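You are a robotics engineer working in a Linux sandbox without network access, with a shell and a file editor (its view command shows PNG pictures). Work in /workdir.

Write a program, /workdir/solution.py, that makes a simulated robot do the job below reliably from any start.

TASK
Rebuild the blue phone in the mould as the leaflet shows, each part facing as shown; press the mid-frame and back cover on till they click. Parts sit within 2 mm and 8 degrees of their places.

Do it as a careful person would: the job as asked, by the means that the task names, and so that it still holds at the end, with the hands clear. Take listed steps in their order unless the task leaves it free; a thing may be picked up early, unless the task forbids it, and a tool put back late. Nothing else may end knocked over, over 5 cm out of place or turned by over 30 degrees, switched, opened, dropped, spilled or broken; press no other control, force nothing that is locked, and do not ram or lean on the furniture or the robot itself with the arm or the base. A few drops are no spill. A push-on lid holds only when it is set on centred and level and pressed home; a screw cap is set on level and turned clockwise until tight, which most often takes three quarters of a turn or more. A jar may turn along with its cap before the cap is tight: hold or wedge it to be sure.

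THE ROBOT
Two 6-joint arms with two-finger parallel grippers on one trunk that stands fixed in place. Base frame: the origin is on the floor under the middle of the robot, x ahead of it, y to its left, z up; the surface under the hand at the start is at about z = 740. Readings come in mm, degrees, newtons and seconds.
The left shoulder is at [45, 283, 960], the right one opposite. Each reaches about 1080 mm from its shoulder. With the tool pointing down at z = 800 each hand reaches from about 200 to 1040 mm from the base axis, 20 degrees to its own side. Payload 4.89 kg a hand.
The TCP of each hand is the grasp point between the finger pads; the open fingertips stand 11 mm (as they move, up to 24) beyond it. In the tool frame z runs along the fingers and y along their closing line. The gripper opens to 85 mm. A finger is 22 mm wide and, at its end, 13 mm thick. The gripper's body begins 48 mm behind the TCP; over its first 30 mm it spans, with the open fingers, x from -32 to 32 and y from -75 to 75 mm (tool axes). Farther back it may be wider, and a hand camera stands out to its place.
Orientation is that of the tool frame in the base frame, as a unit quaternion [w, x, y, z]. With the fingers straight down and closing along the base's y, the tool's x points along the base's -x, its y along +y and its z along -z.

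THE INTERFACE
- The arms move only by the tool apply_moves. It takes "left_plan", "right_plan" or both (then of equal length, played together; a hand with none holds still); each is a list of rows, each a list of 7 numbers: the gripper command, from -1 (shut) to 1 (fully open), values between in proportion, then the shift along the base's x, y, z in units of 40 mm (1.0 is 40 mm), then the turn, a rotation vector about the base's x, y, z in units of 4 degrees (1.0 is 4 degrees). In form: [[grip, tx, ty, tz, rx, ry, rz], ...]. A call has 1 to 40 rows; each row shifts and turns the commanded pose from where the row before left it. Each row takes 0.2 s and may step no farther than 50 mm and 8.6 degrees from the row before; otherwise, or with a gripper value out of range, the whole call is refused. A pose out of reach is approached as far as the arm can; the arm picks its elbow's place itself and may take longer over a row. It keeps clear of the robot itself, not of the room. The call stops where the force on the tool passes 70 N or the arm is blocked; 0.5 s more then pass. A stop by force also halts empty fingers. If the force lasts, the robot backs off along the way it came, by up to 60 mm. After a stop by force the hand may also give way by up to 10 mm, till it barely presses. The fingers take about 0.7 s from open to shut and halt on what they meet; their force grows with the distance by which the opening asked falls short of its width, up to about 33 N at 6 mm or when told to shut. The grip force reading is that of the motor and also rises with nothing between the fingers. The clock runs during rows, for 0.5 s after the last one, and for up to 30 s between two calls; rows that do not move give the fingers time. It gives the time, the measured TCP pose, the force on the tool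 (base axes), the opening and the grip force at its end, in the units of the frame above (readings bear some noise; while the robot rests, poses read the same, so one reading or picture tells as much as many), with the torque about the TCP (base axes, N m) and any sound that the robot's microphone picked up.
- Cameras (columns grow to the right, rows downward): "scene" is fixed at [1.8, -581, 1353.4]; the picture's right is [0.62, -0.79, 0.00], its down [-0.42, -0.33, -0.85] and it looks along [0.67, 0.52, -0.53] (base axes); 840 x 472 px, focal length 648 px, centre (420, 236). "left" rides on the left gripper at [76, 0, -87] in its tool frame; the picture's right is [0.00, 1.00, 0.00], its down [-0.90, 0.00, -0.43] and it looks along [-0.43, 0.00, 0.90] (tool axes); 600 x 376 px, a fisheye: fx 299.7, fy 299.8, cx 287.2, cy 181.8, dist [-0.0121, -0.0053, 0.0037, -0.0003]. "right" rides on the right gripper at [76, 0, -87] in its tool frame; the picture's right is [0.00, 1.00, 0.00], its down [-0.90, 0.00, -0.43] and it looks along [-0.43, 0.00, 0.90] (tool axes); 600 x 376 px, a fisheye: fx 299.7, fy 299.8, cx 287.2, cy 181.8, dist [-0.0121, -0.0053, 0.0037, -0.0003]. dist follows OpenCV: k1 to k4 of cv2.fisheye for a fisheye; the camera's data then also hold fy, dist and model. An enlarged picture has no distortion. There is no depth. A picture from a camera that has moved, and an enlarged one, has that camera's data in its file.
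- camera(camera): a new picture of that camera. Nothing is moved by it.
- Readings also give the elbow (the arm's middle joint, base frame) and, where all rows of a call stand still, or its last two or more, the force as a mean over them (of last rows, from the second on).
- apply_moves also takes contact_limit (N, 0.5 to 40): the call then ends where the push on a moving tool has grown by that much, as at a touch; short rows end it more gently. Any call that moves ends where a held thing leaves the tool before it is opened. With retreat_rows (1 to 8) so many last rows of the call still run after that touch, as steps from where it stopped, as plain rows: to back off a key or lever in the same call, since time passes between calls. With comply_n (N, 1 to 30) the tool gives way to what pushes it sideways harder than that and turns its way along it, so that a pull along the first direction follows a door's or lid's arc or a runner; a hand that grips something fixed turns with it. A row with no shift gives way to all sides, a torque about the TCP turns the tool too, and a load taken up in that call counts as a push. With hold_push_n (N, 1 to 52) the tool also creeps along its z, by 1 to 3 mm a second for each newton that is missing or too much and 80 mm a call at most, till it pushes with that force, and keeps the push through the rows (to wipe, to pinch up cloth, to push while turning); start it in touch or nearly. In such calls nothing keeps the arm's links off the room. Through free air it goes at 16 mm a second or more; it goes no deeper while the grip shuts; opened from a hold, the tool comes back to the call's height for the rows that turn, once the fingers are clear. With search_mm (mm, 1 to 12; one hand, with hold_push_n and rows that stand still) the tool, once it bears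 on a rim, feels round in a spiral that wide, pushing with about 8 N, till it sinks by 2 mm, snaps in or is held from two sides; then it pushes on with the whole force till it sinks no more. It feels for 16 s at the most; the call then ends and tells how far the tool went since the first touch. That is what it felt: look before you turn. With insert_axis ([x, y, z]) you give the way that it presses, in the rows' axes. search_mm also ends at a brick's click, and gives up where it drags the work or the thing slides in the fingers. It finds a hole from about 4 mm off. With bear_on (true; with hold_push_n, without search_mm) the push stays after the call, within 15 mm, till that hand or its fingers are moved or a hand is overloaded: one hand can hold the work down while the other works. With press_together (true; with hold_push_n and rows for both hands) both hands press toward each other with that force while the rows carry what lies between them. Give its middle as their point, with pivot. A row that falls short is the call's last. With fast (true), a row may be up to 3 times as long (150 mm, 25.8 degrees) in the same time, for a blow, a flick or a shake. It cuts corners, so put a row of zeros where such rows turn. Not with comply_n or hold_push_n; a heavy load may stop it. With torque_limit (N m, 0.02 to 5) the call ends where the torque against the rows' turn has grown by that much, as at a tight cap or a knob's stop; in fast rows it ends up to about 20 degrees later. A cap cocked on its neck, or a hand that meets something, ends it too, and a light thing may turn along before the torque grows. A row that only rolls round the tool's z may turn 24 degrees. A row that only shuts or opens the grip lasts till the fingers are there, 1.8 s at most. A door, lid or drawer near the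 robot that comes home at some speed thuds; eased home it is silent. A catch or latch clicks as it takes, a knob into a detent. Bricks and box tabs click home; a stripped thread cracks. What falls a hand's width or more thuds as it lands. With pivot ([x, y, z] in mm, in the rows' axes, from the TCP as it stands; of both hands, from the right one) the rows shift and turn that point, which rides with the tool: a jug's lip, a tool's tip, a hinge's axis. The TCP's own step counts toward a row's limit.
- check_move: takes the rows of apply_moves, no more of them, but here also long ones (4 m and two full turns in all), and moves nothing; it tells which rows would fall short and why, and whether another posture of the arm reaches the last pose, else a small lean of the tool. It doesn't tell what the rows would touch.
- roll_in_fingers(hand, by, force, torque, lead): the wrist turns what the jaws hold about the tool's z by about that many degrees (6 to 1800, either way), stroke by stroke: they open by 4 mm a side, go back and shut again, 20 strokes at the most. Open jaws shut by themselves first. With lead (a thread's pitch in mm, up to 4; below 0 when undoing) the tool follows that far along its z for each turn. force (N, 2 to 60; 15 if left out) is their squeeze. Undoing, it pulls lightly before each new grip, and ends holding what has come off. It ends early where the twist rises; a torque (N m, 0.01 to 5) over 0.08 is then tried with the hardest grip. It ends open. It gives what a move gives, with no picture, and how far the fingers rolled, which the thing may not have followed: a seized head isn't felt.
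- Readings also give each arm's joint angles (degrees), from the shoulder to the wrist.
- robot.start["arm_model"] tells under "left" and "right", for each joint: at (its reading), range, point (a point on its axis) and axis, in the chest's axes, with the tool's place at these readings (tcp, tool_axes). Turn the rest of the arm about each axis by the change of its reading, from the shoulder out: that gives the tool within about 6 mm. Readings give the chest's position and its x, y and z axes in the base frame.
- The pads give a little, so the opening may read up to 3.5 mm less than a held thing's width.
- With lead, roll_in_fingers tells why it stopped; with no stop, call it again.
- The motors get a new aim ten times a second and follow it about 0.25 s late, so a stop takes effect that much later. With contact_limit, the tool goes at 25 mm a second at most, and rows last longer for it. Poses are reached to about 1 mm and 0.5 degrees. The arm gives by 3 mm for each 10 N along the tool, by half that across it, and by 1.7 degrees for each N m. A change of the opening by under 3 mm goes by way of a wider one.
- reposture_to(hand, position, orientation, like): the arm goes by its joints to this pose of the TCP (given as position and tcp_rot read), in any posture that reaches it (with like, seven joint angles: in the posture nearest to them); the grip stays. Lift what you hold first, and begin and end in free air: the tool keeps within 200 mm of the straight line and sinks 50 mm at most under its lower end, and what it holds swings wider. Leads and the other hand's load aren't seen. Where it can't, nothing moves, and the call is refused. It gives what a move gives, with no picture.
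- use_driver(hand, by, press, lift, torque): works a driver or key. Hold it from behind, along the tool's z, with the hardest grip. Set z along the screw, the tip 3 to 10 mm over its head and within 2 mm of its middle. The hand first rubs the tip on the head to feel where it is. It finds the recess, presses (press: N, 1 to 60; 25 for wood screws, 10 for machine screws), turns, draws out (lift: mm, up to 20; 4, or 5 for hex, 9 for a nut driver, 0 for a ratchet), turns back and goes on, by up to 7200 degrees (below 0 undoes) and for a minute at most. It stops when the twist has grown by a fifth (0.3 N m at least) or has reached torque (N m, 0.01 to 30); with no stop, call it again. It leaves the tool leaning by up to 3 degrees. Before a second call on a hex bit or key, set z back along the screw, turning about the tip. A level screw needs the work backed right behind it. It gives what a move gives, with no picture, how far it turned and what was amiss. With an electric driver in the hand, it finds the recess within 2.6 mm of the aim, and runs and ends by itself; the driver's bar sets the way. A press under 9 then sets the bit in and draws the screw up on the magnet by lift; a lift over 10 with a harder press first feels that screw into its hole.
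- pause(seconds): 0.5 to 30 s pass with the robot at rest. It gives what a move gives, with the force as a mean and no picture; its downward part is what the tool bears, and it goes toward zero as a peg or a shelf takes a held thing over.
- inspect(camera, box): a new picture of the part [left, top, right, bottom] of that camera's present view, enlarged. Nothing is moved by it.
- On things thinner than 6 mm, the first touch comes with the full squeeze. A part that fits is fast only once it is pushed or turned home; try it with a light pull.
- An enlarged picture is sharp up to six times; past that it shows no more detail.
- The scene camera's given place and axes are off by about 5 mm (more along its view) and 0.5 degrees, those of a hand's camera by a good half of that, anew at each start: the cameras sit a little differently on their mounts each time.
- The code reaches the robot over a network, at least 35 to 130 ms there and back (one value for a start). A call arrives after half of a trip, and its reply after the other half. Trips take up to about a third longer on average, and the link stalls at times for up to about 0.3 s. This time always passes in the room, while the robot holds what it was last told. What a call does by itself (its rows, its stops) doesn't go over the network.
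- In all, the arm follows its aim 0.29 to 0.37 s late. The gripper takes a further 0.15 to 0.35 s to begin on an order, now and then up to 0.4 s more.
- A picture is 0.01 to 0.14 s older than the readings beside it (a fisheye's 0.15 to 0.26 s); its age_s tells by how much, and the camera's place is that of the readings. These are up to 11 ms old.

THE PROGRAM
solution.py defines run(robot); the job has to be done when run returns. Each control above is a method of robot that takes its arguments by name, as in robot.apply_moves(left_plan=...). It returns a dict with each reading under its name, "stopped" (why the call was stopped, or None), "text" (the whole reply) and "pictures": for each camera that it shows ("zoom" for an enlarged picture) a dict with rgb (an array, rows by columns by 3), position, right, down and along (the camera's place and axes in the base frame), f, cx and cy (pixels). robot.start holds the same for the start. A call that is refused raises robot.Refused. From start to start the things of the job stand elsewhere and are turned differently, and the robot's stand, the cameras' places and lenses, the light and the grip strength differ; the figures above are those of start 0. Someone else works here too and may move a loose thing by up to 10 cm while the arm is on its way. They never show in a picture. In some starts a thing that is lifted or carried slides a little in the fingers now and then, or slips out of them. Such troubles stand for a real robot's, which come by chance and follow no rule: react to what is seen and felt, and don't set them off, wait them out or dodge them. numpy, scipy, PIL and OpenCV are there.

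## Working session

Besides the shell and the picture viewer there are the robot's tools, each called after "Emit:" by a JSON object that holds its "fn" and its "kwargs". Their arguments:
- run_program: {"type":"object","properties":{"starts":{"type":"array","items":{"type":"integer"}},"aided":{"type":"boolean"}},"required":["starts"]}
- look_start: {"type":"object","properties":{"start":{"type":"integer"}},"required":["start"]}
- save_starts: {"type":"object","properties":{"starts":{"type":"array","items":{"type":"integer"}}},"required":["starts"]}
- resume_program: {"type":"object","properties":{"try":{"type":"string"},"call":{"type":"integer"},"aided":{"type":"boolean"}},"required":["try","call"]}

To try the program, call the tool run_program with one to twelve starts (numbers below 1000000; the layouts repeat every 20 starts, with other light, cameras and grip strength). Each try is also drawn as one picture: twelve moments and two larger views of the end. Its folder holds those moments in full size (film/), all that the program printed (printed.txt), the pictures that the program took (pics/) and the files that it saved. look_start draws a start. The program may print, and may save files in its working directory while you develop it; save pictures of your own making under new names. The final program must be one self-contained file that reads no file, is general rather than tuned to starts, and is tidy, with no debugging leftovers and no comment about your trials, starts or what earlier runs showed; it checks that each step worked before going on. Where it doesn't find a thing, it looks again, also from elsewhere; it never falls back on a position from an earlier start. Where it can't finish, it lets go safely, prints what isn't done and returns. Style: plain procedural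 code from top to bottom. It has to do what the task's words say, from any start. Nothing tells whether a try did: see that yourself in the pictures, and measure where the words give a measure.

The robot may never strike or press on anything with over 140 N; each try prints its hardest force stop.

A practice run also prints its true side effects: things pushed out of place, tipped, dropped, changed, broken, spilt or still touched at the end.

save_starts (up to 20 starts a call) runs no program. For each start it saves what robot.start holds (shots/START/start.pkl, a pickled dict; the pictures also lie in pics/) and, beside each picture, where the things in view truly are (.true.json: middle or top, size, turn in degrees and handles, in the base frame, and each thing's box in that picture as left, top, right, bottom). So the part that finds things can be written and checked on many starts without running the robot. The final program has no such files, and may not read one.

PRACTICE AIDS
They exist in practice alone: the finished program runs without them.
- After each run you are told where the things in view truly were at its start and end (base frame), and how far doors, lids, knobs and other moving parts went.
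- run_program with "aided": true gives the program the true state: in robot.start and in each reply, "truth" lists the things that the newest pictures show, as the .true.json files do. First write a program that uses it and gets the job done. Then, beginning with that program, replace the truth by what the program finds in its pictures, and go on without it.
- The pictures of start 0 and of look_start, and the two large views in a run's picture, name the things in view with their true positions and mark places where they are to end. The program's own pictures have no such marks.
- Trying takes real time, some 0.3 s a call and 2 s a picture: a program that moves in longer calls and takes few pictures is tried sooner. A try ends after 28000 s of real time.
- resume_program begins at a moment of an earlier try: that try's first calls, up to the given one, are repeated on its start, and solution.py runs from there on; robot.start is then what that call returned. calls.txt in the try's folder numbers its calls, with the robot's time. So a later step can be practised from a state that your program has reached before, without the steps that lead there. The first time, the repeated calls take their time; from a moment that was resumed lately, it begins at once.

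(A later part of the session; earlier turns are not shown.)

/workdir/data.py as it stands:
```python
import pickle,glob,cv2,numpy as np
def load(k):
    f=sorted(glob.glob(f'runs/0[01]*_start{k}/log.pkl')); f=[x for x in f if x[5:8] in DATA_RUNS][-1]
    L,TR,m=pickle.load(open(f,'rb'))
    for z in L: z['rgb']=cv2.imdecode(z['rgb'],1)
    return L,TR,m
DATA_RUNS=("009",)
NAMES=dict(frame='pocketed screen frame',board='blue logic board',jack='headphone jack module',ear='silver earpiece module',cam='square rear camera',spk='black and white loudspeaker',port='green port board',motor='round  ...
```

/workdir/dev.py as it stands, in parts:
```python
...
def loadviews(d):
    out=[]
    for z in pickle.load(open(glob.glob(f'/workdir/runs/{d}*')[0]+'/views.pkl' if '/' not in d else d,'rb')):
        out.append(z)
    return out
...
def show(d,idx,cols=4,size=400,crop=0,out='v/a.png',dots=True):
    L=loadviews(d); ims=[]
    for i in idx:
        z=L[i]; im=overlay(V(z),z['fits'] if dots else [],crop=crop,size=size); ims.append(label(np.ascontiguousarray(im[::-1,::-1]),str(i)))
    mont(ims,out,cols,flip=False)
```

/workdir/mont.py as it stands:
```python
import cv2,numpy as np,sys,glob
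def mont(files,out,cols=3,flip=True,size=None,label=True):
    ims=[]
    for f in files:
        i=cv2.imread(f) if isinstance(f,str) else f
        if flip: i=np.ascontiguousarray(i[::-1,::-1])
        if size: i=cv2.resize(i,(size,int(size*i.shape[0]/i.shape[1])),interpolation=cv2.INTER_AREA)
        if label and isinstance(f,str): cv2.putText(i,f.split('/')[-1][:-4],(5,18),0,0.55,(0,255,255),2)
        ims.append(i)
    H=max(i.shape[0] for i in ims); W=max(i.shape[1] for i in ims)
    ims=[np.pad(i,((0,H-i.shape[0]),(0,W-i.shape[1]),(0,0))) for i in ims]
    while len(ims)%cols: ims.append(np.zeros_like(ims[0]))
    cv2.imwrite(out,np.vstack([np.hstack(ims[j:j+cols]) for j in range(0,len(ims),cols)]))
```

Emit:
{"fn": "run_program", "kwargs": {"starts": [13,19,4,5,6,7], "aided": true}}

```text
start 13: the program ran to its end; ended at 1173 s after 471 calls; force stops 0; side effects: none; picture: runs/018_start13/film.png
truly, at the start (base frame, mm): pocketed screen frame middle [369.0, -158.0, 745.0], turned -6.0 degrees; blue logic board middle [391.0, 56.0, 751.0], turned -129.0 degrees; headphone jack module middle [440.0, -241.0, 745.0], turned 5.0 degrees; silver earpiece module middle [444.0, 17.0, 742.0], turned 48.0 degrees; square rear camera middle [466.0, -82.0, 752.0], turned -133.0 degrees; black and white loudspeaker middle [532.0, -259.0, 745.0], turned -94.0 degrees; green port board middle [358.0, -339.0, 742.0], turned -99.0 degrees; round vibration motor middle [568.0, -315.0, 745.0], turned 0.0 degrees; yellow-banded battery middle [345.0, 167.0, 748.0], turned -132.0 degrees; small mid-frame middle [454.0, 236.0, 749.0], turned -174.0 degrees; blue back cover middle [578.0, 188.0, 750.0], turned -94.0 degrees; label middle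 [371.0, -490.0, 815.0], turned -90.0 degrees; label feeder middle [411.0, -490.0, 777.0], turned -90.0 degrees; orange narrow plug middle [427.0, 368.0, 743.0], turned -90.0 degrees; leaflet middle [775.0, -59.0, 873.0], turned -88.0 degrees; orange wide plug middle [427.0, 432.0, 744.0], turned -90.0 degrees
truly, at the end (base frame, mm): pocketed screen frame middle [490.0, -50.0, 759.0], turned -90.0 degrees; blue logic board middle [517.0, -50.0, 761.0], turned -90.0 degrees; headphone jack module middle [540.0, -29.0, 761.0], turned -90.0 degrees; silver earpiece module middle [542.0, -50.0, 761.0], turned -91.0 degrees; square rear camera middle [540.0, -68.0, 762.0], turned -90.0 degrees; black and white loudspeaker middle [532.0, -259.0, 745.0], turned -94.0 degrees; green port board middle [358.0, -339.0, 742.0], turned -99.0 degrees; round vibration motor middle [565.0, -292.0, 745.0], turned 47.0 degrees; yellow-banded battery middle [345.0, 167.0, 748.0], turned -132.0 degrees; small mid-frame middle [454.0, 236.0, 749.0], turned -174.0 degrees; blue back cover middle [578.0, 188.0, 750.0], turned -94.0 degrees; label middle [371.0, -490.0, 815.0], turned -90.0 degrees; label feeder middle [411.0, -490.0, 777.0], turned -90.0 degrees; white narrow plug middle [427.0, 498.0, 743.0], turned -90.0 degrees; mailer left back ear middle [429.0, -690.0, 741.0], turned to 0.0 degrees (shut 90.0, open 0.0); mailer left inner wall middle [345.0, -618.0, 741.0], turned to 0.0 degrees (shut 90.0, open 0.0)
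truly, parts that move: mailer left back ear turns from 90 (shut) to 0 (open) degrees: 0 at the start, 0 to 0 on the way, 0 at the end; mailer left inner wall turns from 90 (shut) to 0 (open) degrees: 0 at the start, 0 to 0 on the way, 0 at the end; mailer left wall top turns from 90 (shut) to 0 (open) degrees: 0 at the start, 0 to 0 on the way, 0 at the end
Stopped: the motor could not be seated. Not done: motor, port board, speaker, battery, mid-frame, back cover
calls 471 views 174 cpu 364

start 19: the program ran to its end; ended at 1029 s after 533 calls; force stops 0; side effects: none; picture: runs/018_start19/film.png
truly, at the start (base frame, mm): pocketed screen frame middle [608.0, -1.0, 743.0], turned 176.0 degrees; blue logic board middle [338.0, 30.0, 742.0], turned 95.0 degrees; headphone jack module middle [454.0, 103.0, 749.0], turned -90.0 degrees; silver earpiece module middle [421.0, -1.0, 751.0], turned 99.0 degrees; square rear camera middle [514.0, -176.0, 746.0], turned 78.0 degrees; black and white loudspeaker middle [591.0, -138.0, 745.0], turned 161.0 degrees; green port board middle [365.0, 7.0, 742.0], turned 176.0 degrees; round vibration motor middle [686.0, -250.0, 742.0], turned -125.0 degrees; yellow-banded battery middle [631.0, 171.0, 749.0], turned -179.0 degrees; small mid-frame middle [484.0, 236.0, 748.0], turned -8.0 degrees; blue back cover middle [399.0, -159.0, 747.0], turned -132.0 degrees; label feeder middle [411.0, -440.0, 777.0], turned -90.0 degrees; label middle [371.0, -440.0, 815.0], turned -90.0 degrees; leaflet middle [786.0, 8.0, 873.0], turned -91.0 degrees; orange narrow plug middle [427.0, 418.0, 743.0], turned -90.0 degrees; orange wide plug middle [427.0, 482.0, 744.0], turned -90.0 degrees
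truly, at the end (base frame, mm): pocketed screen frame middle [490.0, 0.0, 759.0], turned -90.0 degrees; blue logic board middle [518.0, 0.0, 761.0], turned -90.0 degrees; headphone jack module middle [540.0, 21.0, 761.0], turned -90.0 degrees; silver earpiece module middle [542.0, 0.0, 761.0], turned -90.0 degrees; square rear camera middle [540.0, -18.0, 762.0], turned -92.0 degrees; black and white loudspeaker middle [442.0, 18.0, 761.0], turned -90.0 degrees; green port board middle [443.0, -2.0, 761.0], turned -90.0 degrees; round vibration motor middle [439.0, -19.0, 761.0], turned -104.0 degrees; yellow-banded battery middle [478.0, 0.0, 761.0], turned -90.0 degrees; small mid-frame middle [490.0, 0.0, 762.0], turned -90.0 degrees; blue back cover middle [490.0, 0.0, 763.0], turned -90.0 degrees; label middle [371.0, -440.0, 815.0], turned -90.0 degrees; white narrow plug middle [427.0, 548.0, 743.0], turned -90.0 degrees; mailer left back ear middle [429.0, -640.0, 741.0], turned to 0.0 degrees (shut 90.0, open 0.0); label feeder middle [411.0, -440.0, 777.0], turned -90.0 degrees; mailer left lid wing middle [516.0, -652.0, 741.0], turned to 0.0 degrees (shut 90.0, open 0.0)
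truly, parts that move: mailer left back ear turns from 90 (shut) to 0 (open) degrees: 0 at the start, 0 to 0 on the way, 0 at the end; mailer left lid wing turns from 90 (shut) to 0 (open) degrees: 0 at the start, 0 to 0 on the way, 0 at the end; mailer left wall top turns from 90 (shut) to 0 (open) degrees: 0 at the start, 0 to 0 on the way, 0 at the end
The phone is rebuilt.
calls 533 views 194 cpu 168

start 4: the program ran to its end; ended at 1109 s after 608 calls; force stops 0; side effects: none; picture: runs/018_start4/film.png
truly, at the start (base frame, mm): pocketed screen frame middle [399.0, -92.0, 743.0], turned -14.0 degrees; blue logic board middle [423.0, -275.0, 742.0], turned 153.0 degrees; headphone jack module middle [618.0, -224.0, 745.0], turned 114.0 degrees; silver earpiece module middle [405.0, -210.0, 742.0], turned -153.0 degrees; square rear camera middle [517.0, -165.0, 746.0], turned -65.0 degrees; black and white loudspeaker middle [710.0, -177.0, 742.0], turned 117.0 degrees; green port board middle [417.0, 33.0, 742.0], turned -141.0 degrees; round vibration motor middle [556.0, -197.0, 745.0], turned -1.0 degrees; yellow-banded battery middle [652.0, 173.0, 753.0], turned -109.0 degrees; small mid-frame middle [494.0, 224.0, 753.0], turned 101.0 degrees; blue back cover middle [635.0, -88.0, 750.0], turned 68.0 degrees; orange narrow plug middle [477.0, 418.0, 743.0], turned -90.0 degrees; label middle [421.0, -440.0, 815.0], turned -90.0 degrees; leaflet middle [841.0, -14.0, 873.0], turned -91.0 degrees; label feeder middle [461.0, -440.0, 777.0], turned -90.0 degrees; orange wide plug middle [477.0, 482.0, 744.0], turned -90.0 degrees
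truly, at the end (base frame, mm): pocketed screen frame middle [540.0, 0.0, 759.0], turned -90.0 degrees; blue logic board middle [568.0, 0.0, 761.0], turned -90.0 degrees; headphone jack module middle [590.0, 21.0, 761.0], turned -91.0 degrees; silver earpiece module middle [591.0, 0.0, 761.0], turned -90.0 degrees; square rear camera middle [591.0, -18.0, 762.0], turned -90.0 degrees; black and white loudspeaker middle [493.0, 18.0, 761.0], turned 90.0 degrees; green port board middle [493.0, -2.0, 761.0], turned -90.0 degrees; round vibration motor middle [489.0, -19.0, 761.0], turned 13.0 degrees; yellow-banded battery middle [528.0, 1.0, 761.0], turned -90.0 degrees; small mid-frame middle [540.0, 0.0, 762.0], turned -90.0 degrees; blue back cover middle [540.0, 0.0, 763.0], turned -90.0 degrees; label middle [421.0, -440.0, 815.0], turned -90.0 degrees; white narrow plug middle [477.0, 548.0, 743.0], turned -90.0 degrees; mailer left back ear middle [479.0, -640.0, 741.0], turned to 0.0 degrees (shut 90.0, open 0.0); mailer left wall top middle [395.0, -600.0, 741.0], turned to 0.0 degrees (shut 90.0, open 0.0); mailer left outer wall middle [395.0, -632.0, 741.0], turned to -0.0 degrees (shut 90.0, open 0.0)
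truly, parts that move: mailer left back ear turns from 90 (shut) to 0 (open) degrees: 0 at the start, 0 to 0 on the way, 0 at the end; mailer left wall top turns from 90 (shut) to 0 (open) degrees: 0 at the start, 0 to 0 on the way, 0 at the end; mailer left inner wall turns from 90 (shut) to 0 (open) degrees: 0 at the start, 0 to 0 on the way, 0 at the end; mailer left outer wall turns from 90 (shut) to 0 (open) degrees: -0 at the start, -0 to -0 on the way, -0 at the end
The phone is rebuilt.
calls 608 views 233 cpu 196

start 5: the program ran to its end; ended at 940 s after 500 calls; force stops 0; side effects: none; picture: runs/018_start5/film.png
truly, at the start (base frame, mm): pocketed screen frame middle [443.0, 103.0, 749.0], turned -57.0 degrees; blue logic board middle [398.0, 3.0, 742.0], turned -8.0 degrees; headphone jack module middle [567.0, 19.0, 751.0], turned 122.0 degrees; silver earpiece module middle [689.0, -60.0, 742.0], turned -57.0 degrees; square rear camera middle [540.0, -87.0, 746.0], turned -86.0 degrees; black and white loudspeaker middle [505.0, -92.0, 745.0], turned -147.0 degrees; green port board middle [627.0, -61.0, 745.0], turned 110.0 degrees; round vibration motor middle [655.0, 7.0, 742.0], turned 76.0 degrees; yellow-banded battery middle [676.0, 326.0, 744.0], turned 75.0 degrees; small mid-frame middle [422.0, 239.0, 750.0], turned -99.0 degrees; blue back cover middle [614.0, 147.0, 752.0], turned -158.0 degrees; label middle [421.0, -390.0, 815.0], turned -90.0 degrees; label feeder middle [461.0, -390.0, 777.0], turned -90.0 degrees; orange narrow plug middle [477.0, 468.0, 743.0], turned -90.0 degrees; leaflet middle [830.0, 38.0, 873.0], turned -93.0 degrees; orange wide plug middle [477.0, 532.0, 744.0], turned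 -90.0 degrees
truly, at the end (base frame, mm): pocketed screen frame middle [540.0, 50.0, 759.0], turned -90.0 degrees; blue logic board middle [568.0, 51.0, 761.0], turned -90.0 degrees; headphone jack module middle [590.0, 71.0, 761.0], turned -90.0 degrees; silver earpiece module middle [592.0, 51.0, 761.0], turned 90.0 degrees; square rear camera middle [591.0, 32.0, 762.0], turned -91.0 degrees; black and white loudspeaker middle [493.0, 68.0, 761.0], turned -90.0 degrees; green port board middle [493.0, 48.0, 761.0], turned -90.0 degrees; round vibration motor middle [490.0, 30.0, 761.0], turned 75.0 degrees; yellow-banded battery middle [528.0, 50.0, 761.0], turned -90.0 degrees; small mid-frame middle [540.0, 50.0, 762.0], turned -90.0 degrees; blue back cover middle [540.0, 50.0, 763.0], turned -90.0 degrees; white narrow plug middle [477.0, 598.0, 743.0], turned -90.0 degrees; mailer left back ear middle [479.0, -590.0, 741.0], turned to 0.0 degrees (shut 90.0, open 0.0); mailer left outer wall middle [395.0, -582.0, 741.0], turned to -0.0 degrees (shut 90.0, open 0.0); orange wide plug middle [477.0, 532.0, 744.0], turned -90.0 degrees; label middle [421.0, -390.0, 815.0], turned -90.0 degrees
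truly, parts that move: mailer left back ear turns from 90 (shut) to 0 (open) degrees: 0 at the start, 0 to 0 on the way, 0 at the end; mailer left outer wall turns from 90 (shut) to 0 (open) degrees: -0 at the start, -0 to -0 on the way, -0 at the end; mailer left wall top turns from 90 (shut) to 0 (open) degrees: 0 at the start, 0 to 0 on the way, 0 at the end; mailer left inner wall turns from 90 (shut) to 0 (open) degrees: 0 at the start, 0 to 0 on the way, 0 at the end
The phone is rebuilt.
calls 500 views 191 cpu 156

start 6: the program ran to its end; ended at 718 s after 367 calls; force stops 0; side effects: none; picture: runs/018_start6/film.png
truly, at the start (base frame, mm): pocketed screen frame middle [698.0, -17.0, 748.0], turned -177.0 degrees; blue logic board middle [580.0, -76.0, 744.0], turned -24.0 degrees; headphone jack module middle [463.0, -293.0, 742.0], turned 47.0 degrees; silver earpiece module middle [591.0, -196.0, 745.0], turned 81.0 degrees; square rear camera middle [679.0, -213.0, 746.0], turned -116.0 degrees; black and white loudspeaker middle [458.0, -57.0, 742.0], turned 5.0 degrees; green port board middle [690.0, -308.0, 742.0], turned -29.0 degrees; round vibration motor middle [592.0, -141.0, 745.0], turned 52.0 degrees; yellow-banded battery middle [712.0, 87.0, 752.0], turned 74.0 degrees; small mid-frame middle [482.0, 214.0, 749.0], turned 10.0 degrees; blue back cover middle [481.0, 102.0, 750.0], turned -93.0 degrees; label middle [471.0, -440.0, 815.0], turned -90.0 degrees; label feeder middle [511.0, -440.0, 777.0], turned -90.0 degrees; mailer left inner wall middle [445.0, -568.0, 741.0], turned to 0.0 degrees (shut 90.0, open 0.0); mailer left wall top middle [445.0, -600.0, 741.0], turned to 0.0 degrees (shut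 90.0, open 0.0); mailer left outer wall middle [445.0, -632.0, 741.0], turned to -0.0 degrees (shut 90.0, open 0.0)
truly, at the end (base frame, mm): pocketed screen frame middle [657.0, 291.0, 743.0], turned -90.0 degrees; blue logic board middle [580.0, -76.0, 744.0], turned -24.0 degrees; headphone jack module middle [463.0, -293.0, 742.0], turned 47.0 degrees; silver earpiece module middle [591.0, -196.0, 745.0], turned 81.0 degrees; square rear camera middle [679.0, -213.0, 746.0], turned -116.0 degrees; black and white loudspeaker middle [458.0, -57.0, 742.0], turned 5.0 degrees; green port board middle [690.0, -308.0, 742.0], turned -29.0 degrees; round vibration motor middle [592.0, -141.0, 745.0], turned 52.0 degrees; yellow-banded battery middle [712.0, 87.0, 752.0], turned 74.0 degrees; small mid-frame middle [482.0, 214.0, 749.0], turned 10.0 degrees; blue back cover middle [481.0, 102.0, 750.0], turned -93.0 degrees; label middle [471.0, -440.0, 815.0], turned -90.0 degrees; mailer left wall top middle [445.0, -600.0, 741.0], turned to 0.0 degrees (shut 90.0, open 0.0); mailer left inner wall middle [445.0, -568.0, 741.0], turned to 0.0 degrees (shut 90.0, open 0.0); mailer left outer wall middle [445.0, -632.0, 741.0], turned to -0.0 degrees (shut 90.0, open 0.0); mailer left back ear middle [529.0, -640.0, 741.0], turned to 0.0 degrees (shut 90.0, open 0.0)
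truly, parts that move: mailer left inner wall turns from 90 (shut) to 0 (open) degrees: 0 at the start, 0 to 0 on the way, 0 at the end; mailer left wall top turns from 90 (shut) to 0 (open) degrees: 0 at the start, 0 to 0 on the way, 0 at the end; mailer left outer wall turns from 90 (shut) to 0 (open) degrees: -0 at the start, -0 to -0 on the way, -0 at the end; mailer left back ear turns from 90 (shut) to 0 (open) degrees: 0 at the start, 0 to 0 on the way, 0 at the end
Stopped: the screen frame could not be seated. Not done: screen frame, logic board, camera, earpiece, jack, motor, port board, speaker, battery, mid-frame, back cover
calls 367 views 138 cpu 146

start 7: the program ran to its end; ended at 914 s after 486 calls; force stops 0; side effects: none; picture: runs/018_start7/film.png
truly, at the start (base frame, mm): pocketed screen frame middle [381.0, 196.0, 753.0], turned -47.0 degrees; blue logic board middle [334.0, 95.0, 742.0], turned -23.0 degrees; headphone jack module middle [350.0, 15.0, 742.0], turned 37.0 degrees; silver earpiece module middle [637.0, -30.0, 742.0], turned -125.0 degrees; square rear camera middle [372.0, 93.0, 743.0], turned 45.0 degrees; black and white loudspeaker middle [637.0, -159.0, 742.0], turned -128.0 degrees; green port board middle [439.0, -73.0, 745.0], turned -134.0 degrees; round vibration motor middle [503.0, 134.0, 751.0], turned -142.0 degrees; yellow-banded battery middle [601.0, 307.0, 750.0], turned 103.0 degrees; small mid-frame middle [442.0, 341.0, 752.0], turned -56.0 degrees; blue back cover middle [609.0, 129.0, 749.0], turned 29.0 degrees; label middle [371.0, -340.0, 815.0], turned -90.0 degrees; label feeder middle [411.0, -340.0, 777.0], turned -90.0 degrees; orange narrow plug middle [427.0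, 518.0, 743.0], turned -90.0 degrees; leaflet middle [786.0, 100.0, 873.0], turned -90.0 degrees; orange wide plug middle [427.0, 582.0, 744.0], turned -90.0 degrees
truly, at the end (base frame, mm): pocketed screen frame middle [490.0, 100.0, 759.0], turned -90.0 degrees; blue logic board middle [518.0, 100.0, 761.0], turned -90.0 degrees; headphone jack module middle [540.0, 121.0, 761.0], turned -90.0 degrees; silver earpiece module middle [542.0, 100.0, 761.0], turned -90.0 degrees; square rear camera middle [540.0, 81.0, 762.0], turned -88.0 degrees; black and white loudspeaker middle [443.0, 118.0, 761.0], turned -90.0 degrees; green port board middle [443.0, 98.0, 761.0], turned -91.0 degrees; round vibration motor middle [439.0, 81.0, 761.0], turned -102.0 degrees; yellow-banded battery middle [478.0, 100.0, 761.0], turned -90.0 degrees; small mid-frame middle [490.0, 100.0, 762.0], turned -90.0 degrees; blue back cover middle [490.0, 100.0, 763.0], turned -90.0 degrees; orange wide plug middle [427.0, 582.0, 744.0], turned -90.0 degrees; mailer back wall middle [431.0, -655.0, 741.0], turned to -0.0 degrees (shut 90.0, open 0.0); white narrow plug middle [427.0, 648.0, 743.0], turned -90.0 degrees; mailer left back ear middle [429.0, -540.0, 741.0], turned to 0.0 degrees (shut 90.0, open 0.0); mailer left lid wing middle [515.0, -552.0, 741.0], turned to 0.0 degrees (shut 90.0, open 0.0)
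truly, parts that move: mailer back wall turns from 90 (shut) to 0 (open) degrees: -0 at the start, -0 to -0 on the way, -0 at the end; mailer left back ear turns from 90 (shut) to 0 (open) degrees: 0 at the start, 0 to 0 on the way, 0 at the end; mailer left lid wing turns from 90 (shut) to 0 (open) degrees: 0 at the start, 0 to 0 on the way, 0 at the end; mailer lid turns from 90 (shut) to 0 (open) degrees: -0 at the start, -0 to -0 on the way, -0 at the end
The phone is rebuilt.
calls 486 views 187 cpu 128
```

```bash
cd /workdir; python summ.py 018; cut -c1-220 runs/018_start6/log.txt | sed -n '44,110p' | grep -v "touch short 0.0\|approach True"
```

```text
018_start4 | back(aside) SLIP@90 unk | back(aside) | scree BRING0@148 | scree c BRING14@195 | scree 12 | logic SLIP@252 BRING0@252 | logic APPR@263 MISS@264 | logic SLIP@274 MISS@278 | logic 4 | camer 2 | earpi 7 | jack 3 | motor 3 | port c 7 ?[jack] | speak SLIP@438 BRING0@438 ~spe ~spe ~spe ~spe ~spe ~spe ~spe ~spe | speak ind unk | speak c 5 ?[jack] | batte 4 | mid-f 8 snap | back 2 snap => The phone is rebuilt. calls 608 views 233 cpu 196

018_start5 | back(aside) | jack(aside) NOGRASP DRAG@105 | jack(aside) unk | scree(aside) | scree 5 | logic 3 | camer unk ~cam ~cam | camer c 5 | earpi APPR@261 MISS@262 | earpi 6 | jack 8 ?[jack] | motor 3 ?[jack] | port 6 ?[jack] | speak APPR@387 MISS@388 ~spe ~spe | speak 3 ?[jack] | batte 2 | mid-f 3 snap | back 6 snap => The phone is rebuilt. calls 500 views 191 cpu 156

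018_start6 | scree(aside) DRAG@89 | scree ind DRAG@121 | scree c c BRING14@164 | scree SLIP@181 unk | scree c BRING14@228 | scree SLIP@245 unk | scree SLIP@261 unk | scree SLIP@277 unk | scree SLIP@293 unk | scree c c c BRING14@341 | scree SLIP@358 unk => Stopped: the screen frame could not be seated. Not done: screen frame, logic board, camera calls 367 views 138 cpu 146

018_start7 | motor(aside) | back(aside) | scree c c c BRING14@178 | scree SLIP@195 unk | scree c c BRING6@227 | logic 8 | camer 8 | earpi 3 | jack 2 | motor 3 | port 2 | speak c 7 | batte 4 | mid-f 5 snap | back 2 snap => The phone is rebuilt. calls 486 views 187 cpu 128

018_start13 ~mot ~mot ~mot ~mot ~mot ~mot ~mot ~mot | camer(aside) NOGRASP DRAG@105 | camer(aside) | scree APPR@151 MISS@152 | scree 3 | logic BRING0@189 | logic 5 | camer 6 | earpi ind unk | earpi 4 | jack 2 | motor ind SLIP@313 MISS@317 ~mot ~mot ~mot ~mot ~mot ~mot ~mot ~mot | motor ind DRAG@360 ~mot ~mot | motor ind DRAG@371 ~mot ~mot | motor ind DRAG@382 ~mot ~mot ~mot ~mot | motor ind DRAG@399 ~mot ~mot ~mot ~mot | motor ind DRAG@416 ~mot ~mot | motor ind DRAG@427 ~mot ~mot ~mot ~mot | motor ind APPR@440 MISS@441 ~mot ~mot | motor ind DRAG@452 ~mot ~mot | motor ind DRAG@460 ~mot ~mot ~mot ~mot => Stopped: the motor could not be seated. Not done: motor, port board, speaker, battery, mid calls 471 views 174 cpu 364

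018_start19 | earpi(aside) NOGRASP DRAG@88 | earpi(aside) DRAG@99 | earpi(aside) | scree ind DRAG@148 | scree 4 | logic 2 | camer 4 | earpi 6 | jack ind unk | jack 3 | motor 6 | port 4 | speak 2 | batte BRING2@370 | batte SLIP@388 BRING0@388 | batte SLIP@402 unk | batte 4 | mid-f 2 snap | back SLIP@463 unk | back SLIP@478 unk | back SLIP@495 BRING0@495 ~bac ~bac | back 3 snap => The phone is rebuilt. calls 533 views 194 cpu 168

[82] find motor [ 592.43 -141.4   744.76] yaw -112.6 tilt 0.0 ([592.0, -141.0, 745.0], 52.0, 0) cpu 92
[82] ==== move_part screen frame False clock 237.2
[82] choose_grasp right screen frame ('width 56.0 pitch 15.0 slide -9.2 rise 8.0 bite 1.3 length 19.2 grounded 1.0 cramp 0.0 leaflet 0.0 flush 0.0 cost 21.1', 'INDIRECT', 'wrist 70 lean 17')
[82] choose_drag right screen frame ('cost 20.8', array([15.57, -9.03,  0.  ]), array([0.  , 0.  , 1.77]))
[85]     hover v 39 screen frame s0.93 c0.81 [-0.25 -1.2   1.49  0.15  0.14 -0.05] ([698.0, -17.0, 748.0], -177.0, 10)
[87]    stop touch g stopped in row 12 (right hand): the force on the tool changed by as much as was asked; the commanded pose now  [0.2, 0.7, 1.6]
[87] touch short 6.7
[89] drag_part
[93]   recognise v 40 screen frame s0.91 c0.88 [708.18 -23.52 743.27] yaw 174.4 tilt 1.5 ([711.0, -23.0, 744.0], 175.0, 2)
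[93] find screen frame [708.18 -23.52 743.27] yaw 174.4 tilt 1.5 ([711.0, -23.0, 744.0], 175.0, 2) cpu 97
[95]    stop touch g stopped in row 13 (right hand): the force on the tool changed by as much as was asked; the commanded pose now  [-0.3, 0.1, -0.1]
[95] touch short 3.7
[96]     gauge_fingertips v 42 mould s0.97 c0.90 [ 2.07  0.77 -1.29 -0.05 -0.    0.27] 
[98]    stop touch g stopped in row 9 (right hand): the force on the tool changed by as much as was asked; the commanded pose now l [0.1, -0.7, -0.2]
[98] touch short 4.1
[99]     gauge_fingertips v 43 mould s0.97 c0.90 [ 2.65  0.79 -0.73 -0.06  0.04  0.27] 
[101]    stop touch g stopped in row 8 (right hand): the force on the tool changed by as much as was asked; the commanded pose now l [-0.1, 0.4, 0.2]
[101] touch short 4.7
[102]     gauge_fingertips v 44 mould s0.98 c0.90 [ 1.27  1.09 -0.07 -0.05  0.01  0.27] 
[103] gauge_fingertips right [ 74.74   1.88 -82.76 -20.07 -20.22  88.4 ]
[106]    stop touch g stopped in row 15 (left hand): the force on the tool changed by as much as was asked; the commanded pose now l [-0.2, -0.2, -0.1]
[106] touch short 4.1
[107]     gauge_fingertips v 45 mould s0.96 c0.87 [-2.59 -0.49 -1.59  0.24 -0.13 -0.13] 
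[109]    stop touch g stopped in row 7 (left hand): the force on the tool changed by as much as was asked; the commanded pose now li [-0.4, -0.7, 0.7]
[109] touch short 4.4
[110]     gauge_fingertips v 46 mould s0.96 c0.86 [-2.66  0.17 -1.15  0.24 -0.14 -0.12] 
[112]    stop touch g stopped in row 8 (left hand): the force on the tool changed by as much as was asked; the commanded pose now li [0.0, 0.4, 0.6]
[112] touch short 4.4
[113]     gauge_fingertips v 47 mould s0.96 c0.85 [-2.56 -0.12 -1.15  0.23 -0.11 -0.12] 
[114] gauge_fingertips left [ 74.24  -0.39 -89.73 -19.82 -20.1   88.42]
[114] ==== move_part screen frame True clock 300.0
[114] choose_grasp left screen frame ('width 56.0 pitch 0.0 slide -45.0 rise 0.0 bite 4.0 length 18.9 grounded 0.0 cramp 0.0 leaflet 0.0 flush 0.0 cost 17.0', 'INDIRECT', 'wrist -67 lean 1')
[114] choose_drag left screen frame ('cost 2.5', array([15.57, -9.03,  0.  ]), array([0.  , 0.  , 0.75]))
[117]     hover v 48 screen frame s0.55 c0.51 [ 0.05 -0.22  2.19 -0.18  0.12  0.24] ([711.0, -23.0, 744.0], 175.0, 2)
[119]    stop touch g stopped in row 11 (left hand): the force on the tool changed by as much as was asked; the commanded pose now l [-1.1, 0.6, 1.0]
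[119] touch short 4.7
[121] drag_part
[125]   recognise v 49 screen frame s0.92 c0.89 [723.04 -32.24 744.6 ] yaw 163.2 tilt 1.6 ([724.0, -32.0, 744.0], 163.0, 2)
[125] find screen frame [723.04 -32.24 744.6 ] yaw 163.2 tilt 1.6 ([724.0, -32.0, 744.0], 163.0, 2) cpu 105
[125] ==== move_part screen frame True clock 328.7
[125] choose_grasp left screen frame ('width 56.0 pitch 0.0 slide 0.0 rise 0.0 bite 4.0 length 18.9 grounded 0.0 cramp 0.0 leaflet 0.0 flush 0.0 cost 2.2', 'direct', 'wrist -82 lean 2')
[128]     hover v 51 screen frame s0.94 c0.76 [-0.63 -0.67 -1.01  0.13 -0.    0.09] ([724.0, -32.0, 744.0], 163.0, 2)
[132]     watch v 52 screen frame s0.93 c0.75 [-0.08  0.42  0.44 -0.08 -0.7  -0.1 ] 
[134]     watch v 53 screen frame s0.90 c0.75 [ 0.01  0.02 -0.    0.01  0.01 -0.01] 
[134] pick screen frame (True, array([  0.44,  -0.06,   0.67,  -0.62,  -0.46, -90.14])) 53.00000000000023 55.9 12.6
[136]     watch v 54 screen frame s0.92 c0.77 [-0.05 -0.02  0.01 -0.05  0.02  0.02] 
[136]     bring_to_seat v 54 mould s0.91 c0.74 [-0.88  0.32 -0.61 -0.27 -0.07 -0.2 ] 
[136]       dev bring_to_seat screen frame side 1.47 h 11.15..11.63 [ 1.07 -0.5  11.39  0.21  0.05  0.25]
[137]    stop bring_to_seat g stopped in row 5 (left hand): the force on the tool changed by as much as was asked; the commanded pose now li [-0.3, -0.6, -0.1]
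[138]     watch v 55 screen frame s0.93 c0.72 [ 0.01  0.    0.05  0.51  0.01 -0.03] 
[138]     bring_to_seat v 55 mould s0.82 c0.72 [ 0.89  0.74  0.7   0.11 -0.08 -0.18] 
[138]       dev bring_to_seat screen frame side 1.89 h -0.46..0.30 [-0.81  1.51 -0.08  0.37 -0.01 -0.19]
[140]     watch v 56 screen frame s0.93 c0.77 [-0.    0.02 -0.01 -0.    0.04  0.  ] 
[140]     bring_to_seat v 56 mould s0.80 c0.76 [ 0.12  0.49  0.37  0.01 -0.04 -0.12] 
[140]       dev bring_to_seat screen frame side 1.07 h -0.22..0.41 [ 0.23  0.91  0.09  0.3  -0.01 -0.18]
[142]     watch v 57 screen frame s0.92 c0.75 [ 0.   -0.    0.   -0.02 -0.02 -0.  ] 
[142]     bring_to_seat v 57 mould s0.89 c0.66 [ 0.11  2.07  0.05 -0.14 -0.12  0.05] 
[142]       dev bring_to_seat screen frame side 1.48 h -0.09..0.51 [ 0.1  -1.27  0.21  0.26  0.07 -0.28]
[144]     watch v 58 screen frame s0.91 c0.75 [ 0.    0.   -0.    0.    0.02 -0.  ] 
[144]     bring_to_seat v 58 mould s0.90 c0.65 [-0.07  2.43 -0.5  -0.3  -0.1   0.16] 
[144]       dev bring_to_seat screen frame side 1.45 h 0.23..0.90 [ 0.2  -1.19  0.57  0.29  0.06 -0.3 ]
[145]    stop bring_to_seat g stopped in row 4 (left hand): the force on the tool changed by as much as was asked; the commanded pose now li [0.8, -0.4, 0.5]
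```

```bash
cd /workdir && cut -c1-250 runs/018_start6/log.txt | awk -F'[][]' '$2>=145 && $2<=264' | grep -v "touch short 0.0\|approach True\|  watch v\|bring_to_seat v" | sed 's/the force on the tool changed by as much as was asked; the commanded pose now//'
```

```text
[145]    stop bring_to_seat g stopped in row 4 (left hand):  li [0.8, -0.4, 0.5]
[146]       dev bring_to_seat screen frame side 2.42 h -0.98..0.06 [-0.37  2.18 -0.46  0.49  0.04  0.3 ]
[148]       dev bring_to_seat screen frame side 1.38 h 1.13..2.32 [-0.46 -1.08  1.73  0.56  0.02  0.19]
[150]       dev bring_to_seat screen frame side 1.37 h -0.73..-0.34 [ 0.47 -1.05 -0.54 -0.11 -0.17 -0.25]
[152]       dev bring_to_seat screen frame side 1.25 h -1.33..-0.73 [ 0.73  0.89 -1.03 -0.28 -0.03 -0.08]
[154]       dev bring_to_seat screen frame side 1.23 h -0.88..-0.25 [ 0.66  0.85 -0.56 -0.28 -0.06 -0.13]
[156]       dev bring_to_seat screen frame side 1.54 h -0.67..-0.08 [-0.49  1.28 -0.37  0.25  0.07 -0.2 ]
[158]       dev bring_to_seat screen frame side 1.38 h -0.75..-0.26 [ 0.62  0.88 -0.5  -0.18  0.14  0.28]
[160]       dev bring_to_seat screen frame side 1.22 h 0.50..0.61 [-0.27 -1.13  0.55  0.04  0.02  0.08]
[162]       dev bring_to_seat screen frame side 1.46 h 0.31..0.80 [-0.94 -1.07  0.56  0.23 -0.02 -0.02]
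[164] bring_to_seat screen frame False True True height 21.8
[166]    stop touch g stopped in row 8 (left hand):  li [-0.3, -0.4, 0.5]
[166] touch short 7.8
[166] lay_down screen frame [-290.06   94.91   14.38] True
[172]   recognise v 68 screen frame s0.92 c0.87 [685.62 289.56 742.88] yaw -90.1 tilt 0.2 ([686.0, 289.0, 743.0], -90.0, 0)
[172] find screen frame [685.63 289.52 742.03] yaw -90.1 tilt 0.0 ([686.0, 289.0, 743.0], -90.0, 0) cpu 112
[172]       dev move_part screen frame side 305.04 h -15.90..-15.90 [-289.77   95.33  -15.9     0.      0.     -0.  ]
[172] ==== move_part screen frame True clock 396.3
[172] choose_grasp left screen frame ('width 56.0 pitch 0.0 slide 0.0 rise 3.0 bite 1.0 length 18.9 grounded 1.0 cramp 0.0 leaflet 0.0 flush 0.0 cost 8.7', 'direct', 'wrist 0 lean 0')
[175]     hover v 70 screen frame s0.94 c0.77 [ 0.91  0.61 -0.16  0.18 -0.18  0.04] ([686.0, 289.0, 743.0], -90.0, 0)
[177]    stop touch g stopped in row 11 (left hand):  l [-0.2, 0.6, 0.4]
[177] touch short 0.6
[181]    stop pick g stopped in row 4 (left hand): the held thing left the tool; the commanded pose is now the measured one [-0.1, -0.6, -1.4]
[182] pick screen frame (np.False_, array([ -0.95,  -0.01,  -1.51,   0.09,  -0.09, -90.37])) 49.800000000000054 47.8 0.0
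[188]   recognise v 73 screen frame s0.92 c0.86 [685.92 291.8  741.45] yaw -90.4 tilt 0.3 ([686.0, 291.0, 743.0], -90.0, 0)
[188] find screen frame [685.93 291.78 742.03] yaw -90.5 tilt 0.0 ([686.0, 291.0, 743.0], -90.0, 0) cpu 116
[188]       dev move_part screen frame side 307.68 h -15.90..-15.90 [-292.03   95.63  -15.9     0.      0.     -0.35]
[188] ==== move_part screen frame True clock 425.2
[188] choose_grasp left screen frame ('width 56.0 pitch 0.0 slide 0.0 rise 3.0 bite 1.0 length 18.9 grounded 1.0 cramp 0.0 leaflet 0.0 flush 0.0 cost 8.7', 'direct', 'wrist -0 lean 0')
[191]     hover v 75 screen frame s0.93 c0.76 [ 0.78  1.48 -0.24  0.25  0.1   0.29] ([686.0, 291.0, 743.0], -90.0, 0)
[193]    stop touch g stopped in row 12 (left hand):  l [0.8, -0.1, 1.2]
[193] touch short 0.9
[198] pick screen frame (True, array([  0.13,  -0.12,  -2.31,   0.54,   0.27, -90.14])) 49.800000000000054 53.0 12.0
[200]       dev bring_to_seat screen frame side 3.09 h 11.06..11.23 [-1.41 -2.31 11.15  0.06 -0.05 -0.39]
[202]       dev bring_to_seat screen frame side 1.39 h 0.52..0.60 [ 0.52  0.91  0.56 -0.03 -0.01  0.36]
[204]       dev bring_to_seat screen frame side 1.42 h 0.67..1.27 [ 0.15 -1.21  0.97  0.26 -0.08  0.27]
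[206]       dev bring_to_seat screen frame side 0.93 h -0.46..0.05 [ 0.4   0.75 -0.2  -0.18  0.15 -0.07]
[208]       dev bring_to_seat screen frame side 0.88 h -0.51..-0.07 [ 0.25  0.73 -0.29 -0.13  0.17 -0.12]
[209]    stop bring_to_seat g stopped in row 5 (left hand):  li [-1.1, 0.2, 0.6]
[210]       dev bring_to_seat screen frame side 1.23 h -1.32..-0.47 [ 0.27  0.91 -0.89  0.36 -0.11  0.33]
[212]       dev bring_to_seat screen frame side 1.40 h -0.61..0.62 [-0.69 -0.86  0.01  0.6  -0.01  0.25]
[214]       dev bring_to_seat screen frame side 1.31 h -0.61..-0.41 [-0.49  0.92 -0.51  0.06  0.08  0.28]
[216]       dev bring_to_seat screen frame side 1.00 h 0.17..0.65 [ 0.15 -0.84  0.41  0.17  0.14 -0.18]
[218]       dev bring_to_seat screen frame side 0.94 h -0.93..-0.74 [ 0.44  0.61 -0.84  0.02  0.15 -0.18]
[220]       dev bring_to_seat screen frame side 1.75 h -0.01..0.19 [ 0.65  1.44  0.09  0.05  0.1  -0.19]
[222]       dev bring_to_seat screen frame side 2.30 h 0.20..1.13 [ 1.2  -1.68  0.66  0.32 -0.28  0.23]
[224]       dev bring_to_seat screen frame side 1.87 h -0.06..0.57 [-0.87  1.43  0.25 -0.22  0.18 -0.2 ]
[226]       dev bring_to_seat screen frame side 0.76 h -0.80..0.10 [-0.56  0.22 -0.35 -0.31  0.28 -0.14]
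[228] bring_to_seat screen frame False True True height 21.2
[230]    stop touch g stopped in row 10 (left hand):  l [0.3, 0.2, 0.9]
[230] touch short 5.1
[230] lay_down screen frame [-290.25   70.17   15.42] True
[236]   recognise v 92 screen frame s0.92 c0.86 [660.53 289.01 743.76] yaw -90.0 tilt 0.2 ([661.0, 289.0, 743.0], -90.0, 0)
[236] find screen frame [660.54 289.02 742.03] yaw -90.0 tilt 0.0 ([661.0, 289.0, 743.0], -90.0, 0) cpu 122
[236]       dev move_part screen frame side 297.71 h -15.90..-15.90 [-289.21   70.24  -15.9     0.      0.      0.08]
[236] ==== move_part screen frame True clock 494.7
[236] choose_grasp left screen frame ('width 56.0 pitch 0.0 slide 0.0 rise 3.0 bite 1.0 length 18.9 grounded 1.0 cramp 0.0 leaflet 0.0 flush 0.0 cost 8.7', 'direct', 'wrist 0 lean 0')
[239]     hover v 94 screen frame s0.95 c0.77 [0.61 0.02 0.18 0.26 0.04 0.12] ([661.0, 289.0, 743.0], -90.0, 0)
[245]    stop pick g stopped in row 3 (left hand): the held thing left the tool; the commanded pose is now the measured one [-0.6, -0.1, 0.6]
[246] pick screen frame (np.False_, array([ -0.68,  -0.05,  -1.7 ,   0.01,  -0.11, -90.26])) 49.800000000000054 48.3 0.0
[252]   recognise v 97 screen frame s0.91 c0.86 [660.52 289.88 740.52] yaw -90.2 tilt 0.3 ([660.0, 290.0, 743.0], -90.0, 0)
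[252] find screen frame [660.55 289.88 742.03] yaw -90.2 tilt 0.0 ([660.0, 290.0, 743.0], -90.0, 0) cpu 124
[252]       dev move_part screen frame side 298.54 h -15.90..-15.90 [-290.07   70.25  -15.9     0.      0.     -0.07]
[252] ==== move_part screen frame True clock 522.6
[252] choose_grasp left screen frame ('width 56.0 pitch 0.0 slide 0.0 rise 3.0 bite 1.0 length 18.9 grounded 1.0 cramp 0.0 leaflet 0.0 flush 0.0 cost 8.7', 'direct', 'wrist 0 lean 0')
[255]     hover v 99 screen frame s0.94 c0.78 [ 1.77 -0.08 -1.05  0.27 -0.21 -0.21] ([660.0, 290.0, 743.0], -90.0, 0)
[257]    stop touch g stopped in row 11 (left hand):  l [0.3, -0.4, -0.3]
[257] touch short 1.1
[261]    stop pick g stopped in row 3 (left hand): the held thing left the tool; the commanded pose is now the measured one [-0.4, 0.3, 0.2]
[262] pick screen frame (np.False_, array([ -0.26,   0.02,  -1.98,  -0.24,  -0.43, -90.23])) 49.800000000000054 48.3 0.0
```

```bash
cd /workdir && cut -c1-250 runs/018_start13/log.txt | awk -F'[][]' '$2>=300 && $2<=400' | grep -v "touch short 0.0\|approach True\|bring_to_seat v\|dev " | sed 's/the force on the tool changed by as much as was asked; the commanded pose now//'; cat > q.py <<'E'
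from dev import *
L=loadviews('018_start13')
idx=[i for i,z in enumerate(L) if 305<=z['call']<=322][:5]+[i for i,z in enumerate(L) if 352<=z['call']<=372][:7]
show('018_start13',idx,cols=6,size=280,crop=0,dots=False)
E
python q.py
```

```text
[301]     watch v 114 jack s0.68 c0.72 [ 0.07  0.03  0.    0.05 -0.3  -0.24] 
[301] bring_to_seat jack True True True height 5.7
[307]     misplaced v 115 screen frame s0.86 c0.85 [ 0.12  0.44  0.6   0.01 -0.05  0.05] ([490.0, -50.0, 759.0], -90.0, 0)
[307]     misplaced v 115 logic board s0.81 c0.81 [ 0.35  0.09 -0.    0.95 -0.09  0.15] ([517.0, -50.0, 761.0], -90.0, 0)
[307]     misplaced v 115 camera s0.75 c0.67 [-0.2   0.48  0.43  1.31  0.55  0.12] ([540.0, -68.0, 762.0], -90.0, 0)
[307]     misplaced v 115 earpiece s0.96 c0.81 [-0.38 -0.61 -0.57 -0.88 -0.39 -0.42] ([542.0, -50.0, 761.0], -91.0, 0)
[307]     misplaced v 115 jack s0.75 c0.81 [-0.48  0.8   0.13  0.53  2.28 -0.11] ([540.0, -29.0, 761.0], -90.0, 0)
[307] misplaced []
[307] ==== move_part motor True clock 667.4
[307] choose_grasp right motor ('width 9.5 pitch 60.0 slide -3.1 rise 3.5 bite 4.3 length 5.3 grounded 1.0 cramp 0.0 leaflet 0.0 flush 0.0 cost 17.1', 'INDIRECT', 'wrist 92 lean 31')
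[307] choose_drag right motor ('cost 25.7', array([  0.02, -18.  ,   0.  ]), array([0.  , 0.  , 4.83]))
[310]     hover v 117 motor s0.73 c0.52 [ 0.26 -0.03 -0.06  0.22  0.03  0.22] ([568.0, -315.0, 745.0], 0.0, 90)
[312]    stop touch g stopped in row 12 (right hand):   [-0.1, -0.1, -0.5]
[312] touch short 2.2
[313]    stop pick g stopped in row 3 (right hand): the held thing left the tool; the commanded pose is now the measured one [0.1, 0.5, 0.1]
[317] pick motor None 14.485978769846156 14.7 0.1
[321]   recognise v 118 motor s0.45 c-0.27 [ 563.51 -291.52  746.06] yaw -48.9 tilt 0.6 ([564.0, -290.0, 745.0], 52.0, 180)
[321]   recognise v 118 motor s0.59 c0.08 [ 563.86 -291.83  747.89] yaw -171.6 tilt 139.2 ([564.0, -290.0, 745.0], 52.0, 180)
[323] sightings motor 180 [[565.0, -294.0, 745.0], [532.0, -261.0, 744.0]]
[327]   recognise v 121 motor s0.45 c-0.26 [ 564.12 -289.7   743.94] yaw 177.4 tilt 2.0 ([564.0, -290.0, 745.0], 52.0, 180)
[327]   recognise v 121 motor s0.57 c0.24 [ 565.88 -289.92  741.64] yaw -62.2 tilt 157.2 ([564.0, -290.0, 745.0], 52.0, 180)
[331]   recognise v 123 motor s0.33 c-0.38 [ 531.88 -259.27  747.34] yaw 176.0 tilt 6.0 ([564.0, -290.0, 745.0], 52.0, 180)
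[331]   recognise v 123 motor s0.64 c-0.28 [ 530.87 -259.25  749.4 ] yaw -141.8 tilt 166.6 ([564.0, -290.0, 745.0], 52.0, 180)
[349] sightings motor 180 [[567.0, -289.0, 732.0], [567.0, -51.0, 743.0], [538.0, -34.0, 747.0]]
[353]   recognise v 133 motor s0.46 c-0.26 [ 562.12 -290.87  744.62] yaw -107.2 tilt 1.2 ([564.0, -290.0, 745.0], 52.0, 180)
[353]   recognise v 133 motor s0.57 c0.17 [ 562.67 -290.39  746.42] yaw 124.9 tilt 153.0 ([564.0, -290.0, 745.0], 52.0, 180)
[353] find motor [ 562.67 -290.39  746.42] yaw 124.9 tilt 153.0 ([564.0, -290.0, 745.0], 52.0, 180) cpu 216
[353] ==== move_part motor True clock 790.3
[353] choose_grasp right motor ('width 9.5 pitch 120.0 slide -7.8 rise 3.0 bite 4.3 length 4.4 grounded 1.0 cramp 0.0 leaflet 0.0 flush 0.0 cost 27.3', 'INDIRECT', 'wrist 110 lean 33')
[353] choose_drag right motor ('cost 26.2', array([  0.02, -18.  ,   0.  ]), array([0.  , 0.  , 3.75]))
[356]     hover v 135 motor s0.64 c0.32 [ 1.35 -0.14  0.   -0.1   0.17  0.32] ([564.0, -290.0, 745.0], 52.0, 180)
[358]    stop touch g stopped in row 15 (right hand):   [-0.1, -0.4, 1.0]
[358] touch short 1.2
[360] drag_part
[364]   recognise v 136 motor s0.29 c-0.29 [ 564.24 -289.49  747.67] yaw -1.4 tilt 29.3 ([564.0, -291.0, 745.0], 50.0, 180)
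[364]   recognise v 136 motor s0.83 c0.06 [ 564.15 -290.46  746.25] yaw 81.1 tilt 177.8 ([564.0, -291.0, 745.0], 50.0, 180)
[364] find motor [ 564.15 -290.46  746.25] yaw 81.1 tilt 177.8 ([564.0, -291.0, 745.0], 50.0, 180) cpu 227
[364] ==== move_part motor True clock 822.4
[364] choose_grasp right motor ('width 9.5 pitch 150.0 slide -9.0 rise 1.0 bite 5.3 length 3.2 grounded 1.0 cramp 0.0 leaflet 0.0 flush 0.0 cost 31.4', 'INDIRECT', 'wrist -24 lean 28')
[364] choose_drag right motor ('cost 25.6', array([  0.02, -18.  ,   0.  ]), array([0. , 0. , 1.9]))
[367]     hover v 138 motor s0.47 c-0.25 [ 0.11 -0.11  0.    0.03  0.01  0.07] ([564.0, -291.0, 745.0], 50.0, 180)
[369]    stop touch g stopped in row 12 (right hand):   [0.3, 0.7, 0.9]
[369] touch short 4.4
[371] drag_part
[375]   recognise v 139 motor s0.49 c-0.24 [ 563.97 -290.84  745.86] yaw 23.3 tilt 0.5 ([565.0, -291.0, 745.0], 50.0, 180)
[375]   recognise v 139 motor s0.68 c0.34 [ 563.44 -291.76  745.24] yaw 3.7 tilt 157.6 ([565.0, -291.0, 745.0], 50.0, 180)
[375] find motor [ 563.44 -291.76  745.24] yaw 3.7 tilt 157.6 ([565.0, -291.0, 745.0], 50.0, 180) cpu 238
[375] ==== move_part motor True clock 855.3
[375] choose_grasp right motor ('width 9.5 pitch 120.0 slide -9.3 rise 4.5 bite 3.3 length 3.1 grounded 1.0 cramp 0.0 leaflet 0.0 flush 0.0 cost 27.9', 'INDIRECT', 'wrist 45 lean 38')
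[375] choose_drag right motor ('cost 26.4', array([  0.02, -18.  ,   0.  ]), array([0.  , 0.  , 3.44]))
[378]     hover v 141 motor s0.88 c0.25 [-0.58  2.66 -0.08 -0.03  0.33  0.26] ([565.0, -291.0, 745.0], 50.0, 180)
[380]    stop touch g stopped in row 13 (right hand):   [-0.3, 0.0, 1.1]
[380] touch short 4.1
[382] drag_part
[386]   recognise v 142 motor s0.46 c-0.26 [ 564.9  -291.96  745.74] yaw 150.0 tilt 0.9 ([565.0, -291.0, 745.0], 51.0, 180)
[386]   recognise v 142 motor s0.77 c0.07 [ 564.87 -291.9   745.78] yaw -89.5 tilt 178.2 ([565.0, -291.0, 745.0], 51.0, 180)
[388] sightings motor 180 [[567.0, -292.0, 744.0], [535.0, -258.0, 742.0]]
[392]   recognise v 145 motor s0.46 c-0.29 [ 564.48 -291.79  746.66] yaw -124.9 tilt 2.0 ([565.0, -291.0, 745.0], 51.0, 180)
[392]   recognise v 145 motor s0.58 c0.12 [ 565.56 -291.57  746.09] yaw 107.6 tilt 153.8 ([565.0, -291.0, 745.0], 51.0, 180)
[392] find motor [ 565.56 -291.57  746.09] yaw 107.6 tilt 153.8 ([565.0, -291.0, 745.0], 51.0, 180) cpu 259
[392] ==== move_part motor True clock 913.4
[392] choose_grasp right motor ('width 9.5 pitch 120.0 slide -9.3 rise 4.5 bite 3.3 length 3.1 grounded 1.0 cramp 0.0 leaflet 0.0 flush 0.0 cost 27.3', 'INDIRECT', 'wrist 13 lean 36')
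[392] choose_drag right motor ('cost 26.5', array([  0.02, -18.  ,   0.  ]), array([0.  , 0.  , 3.71]))
[395]     hover v 147 motor s0.80 c0.27 [ 0.99 -0.38 -0.02  0.02  0.16 -0.11] ([565.0, -291.0, 745.0], 51.0, 180)
[397]    stop touch g stopped in row 15 (right hand):   [0.8, 0.4, -0.5]
[397] touch short 4.0
[399] drag_part
```

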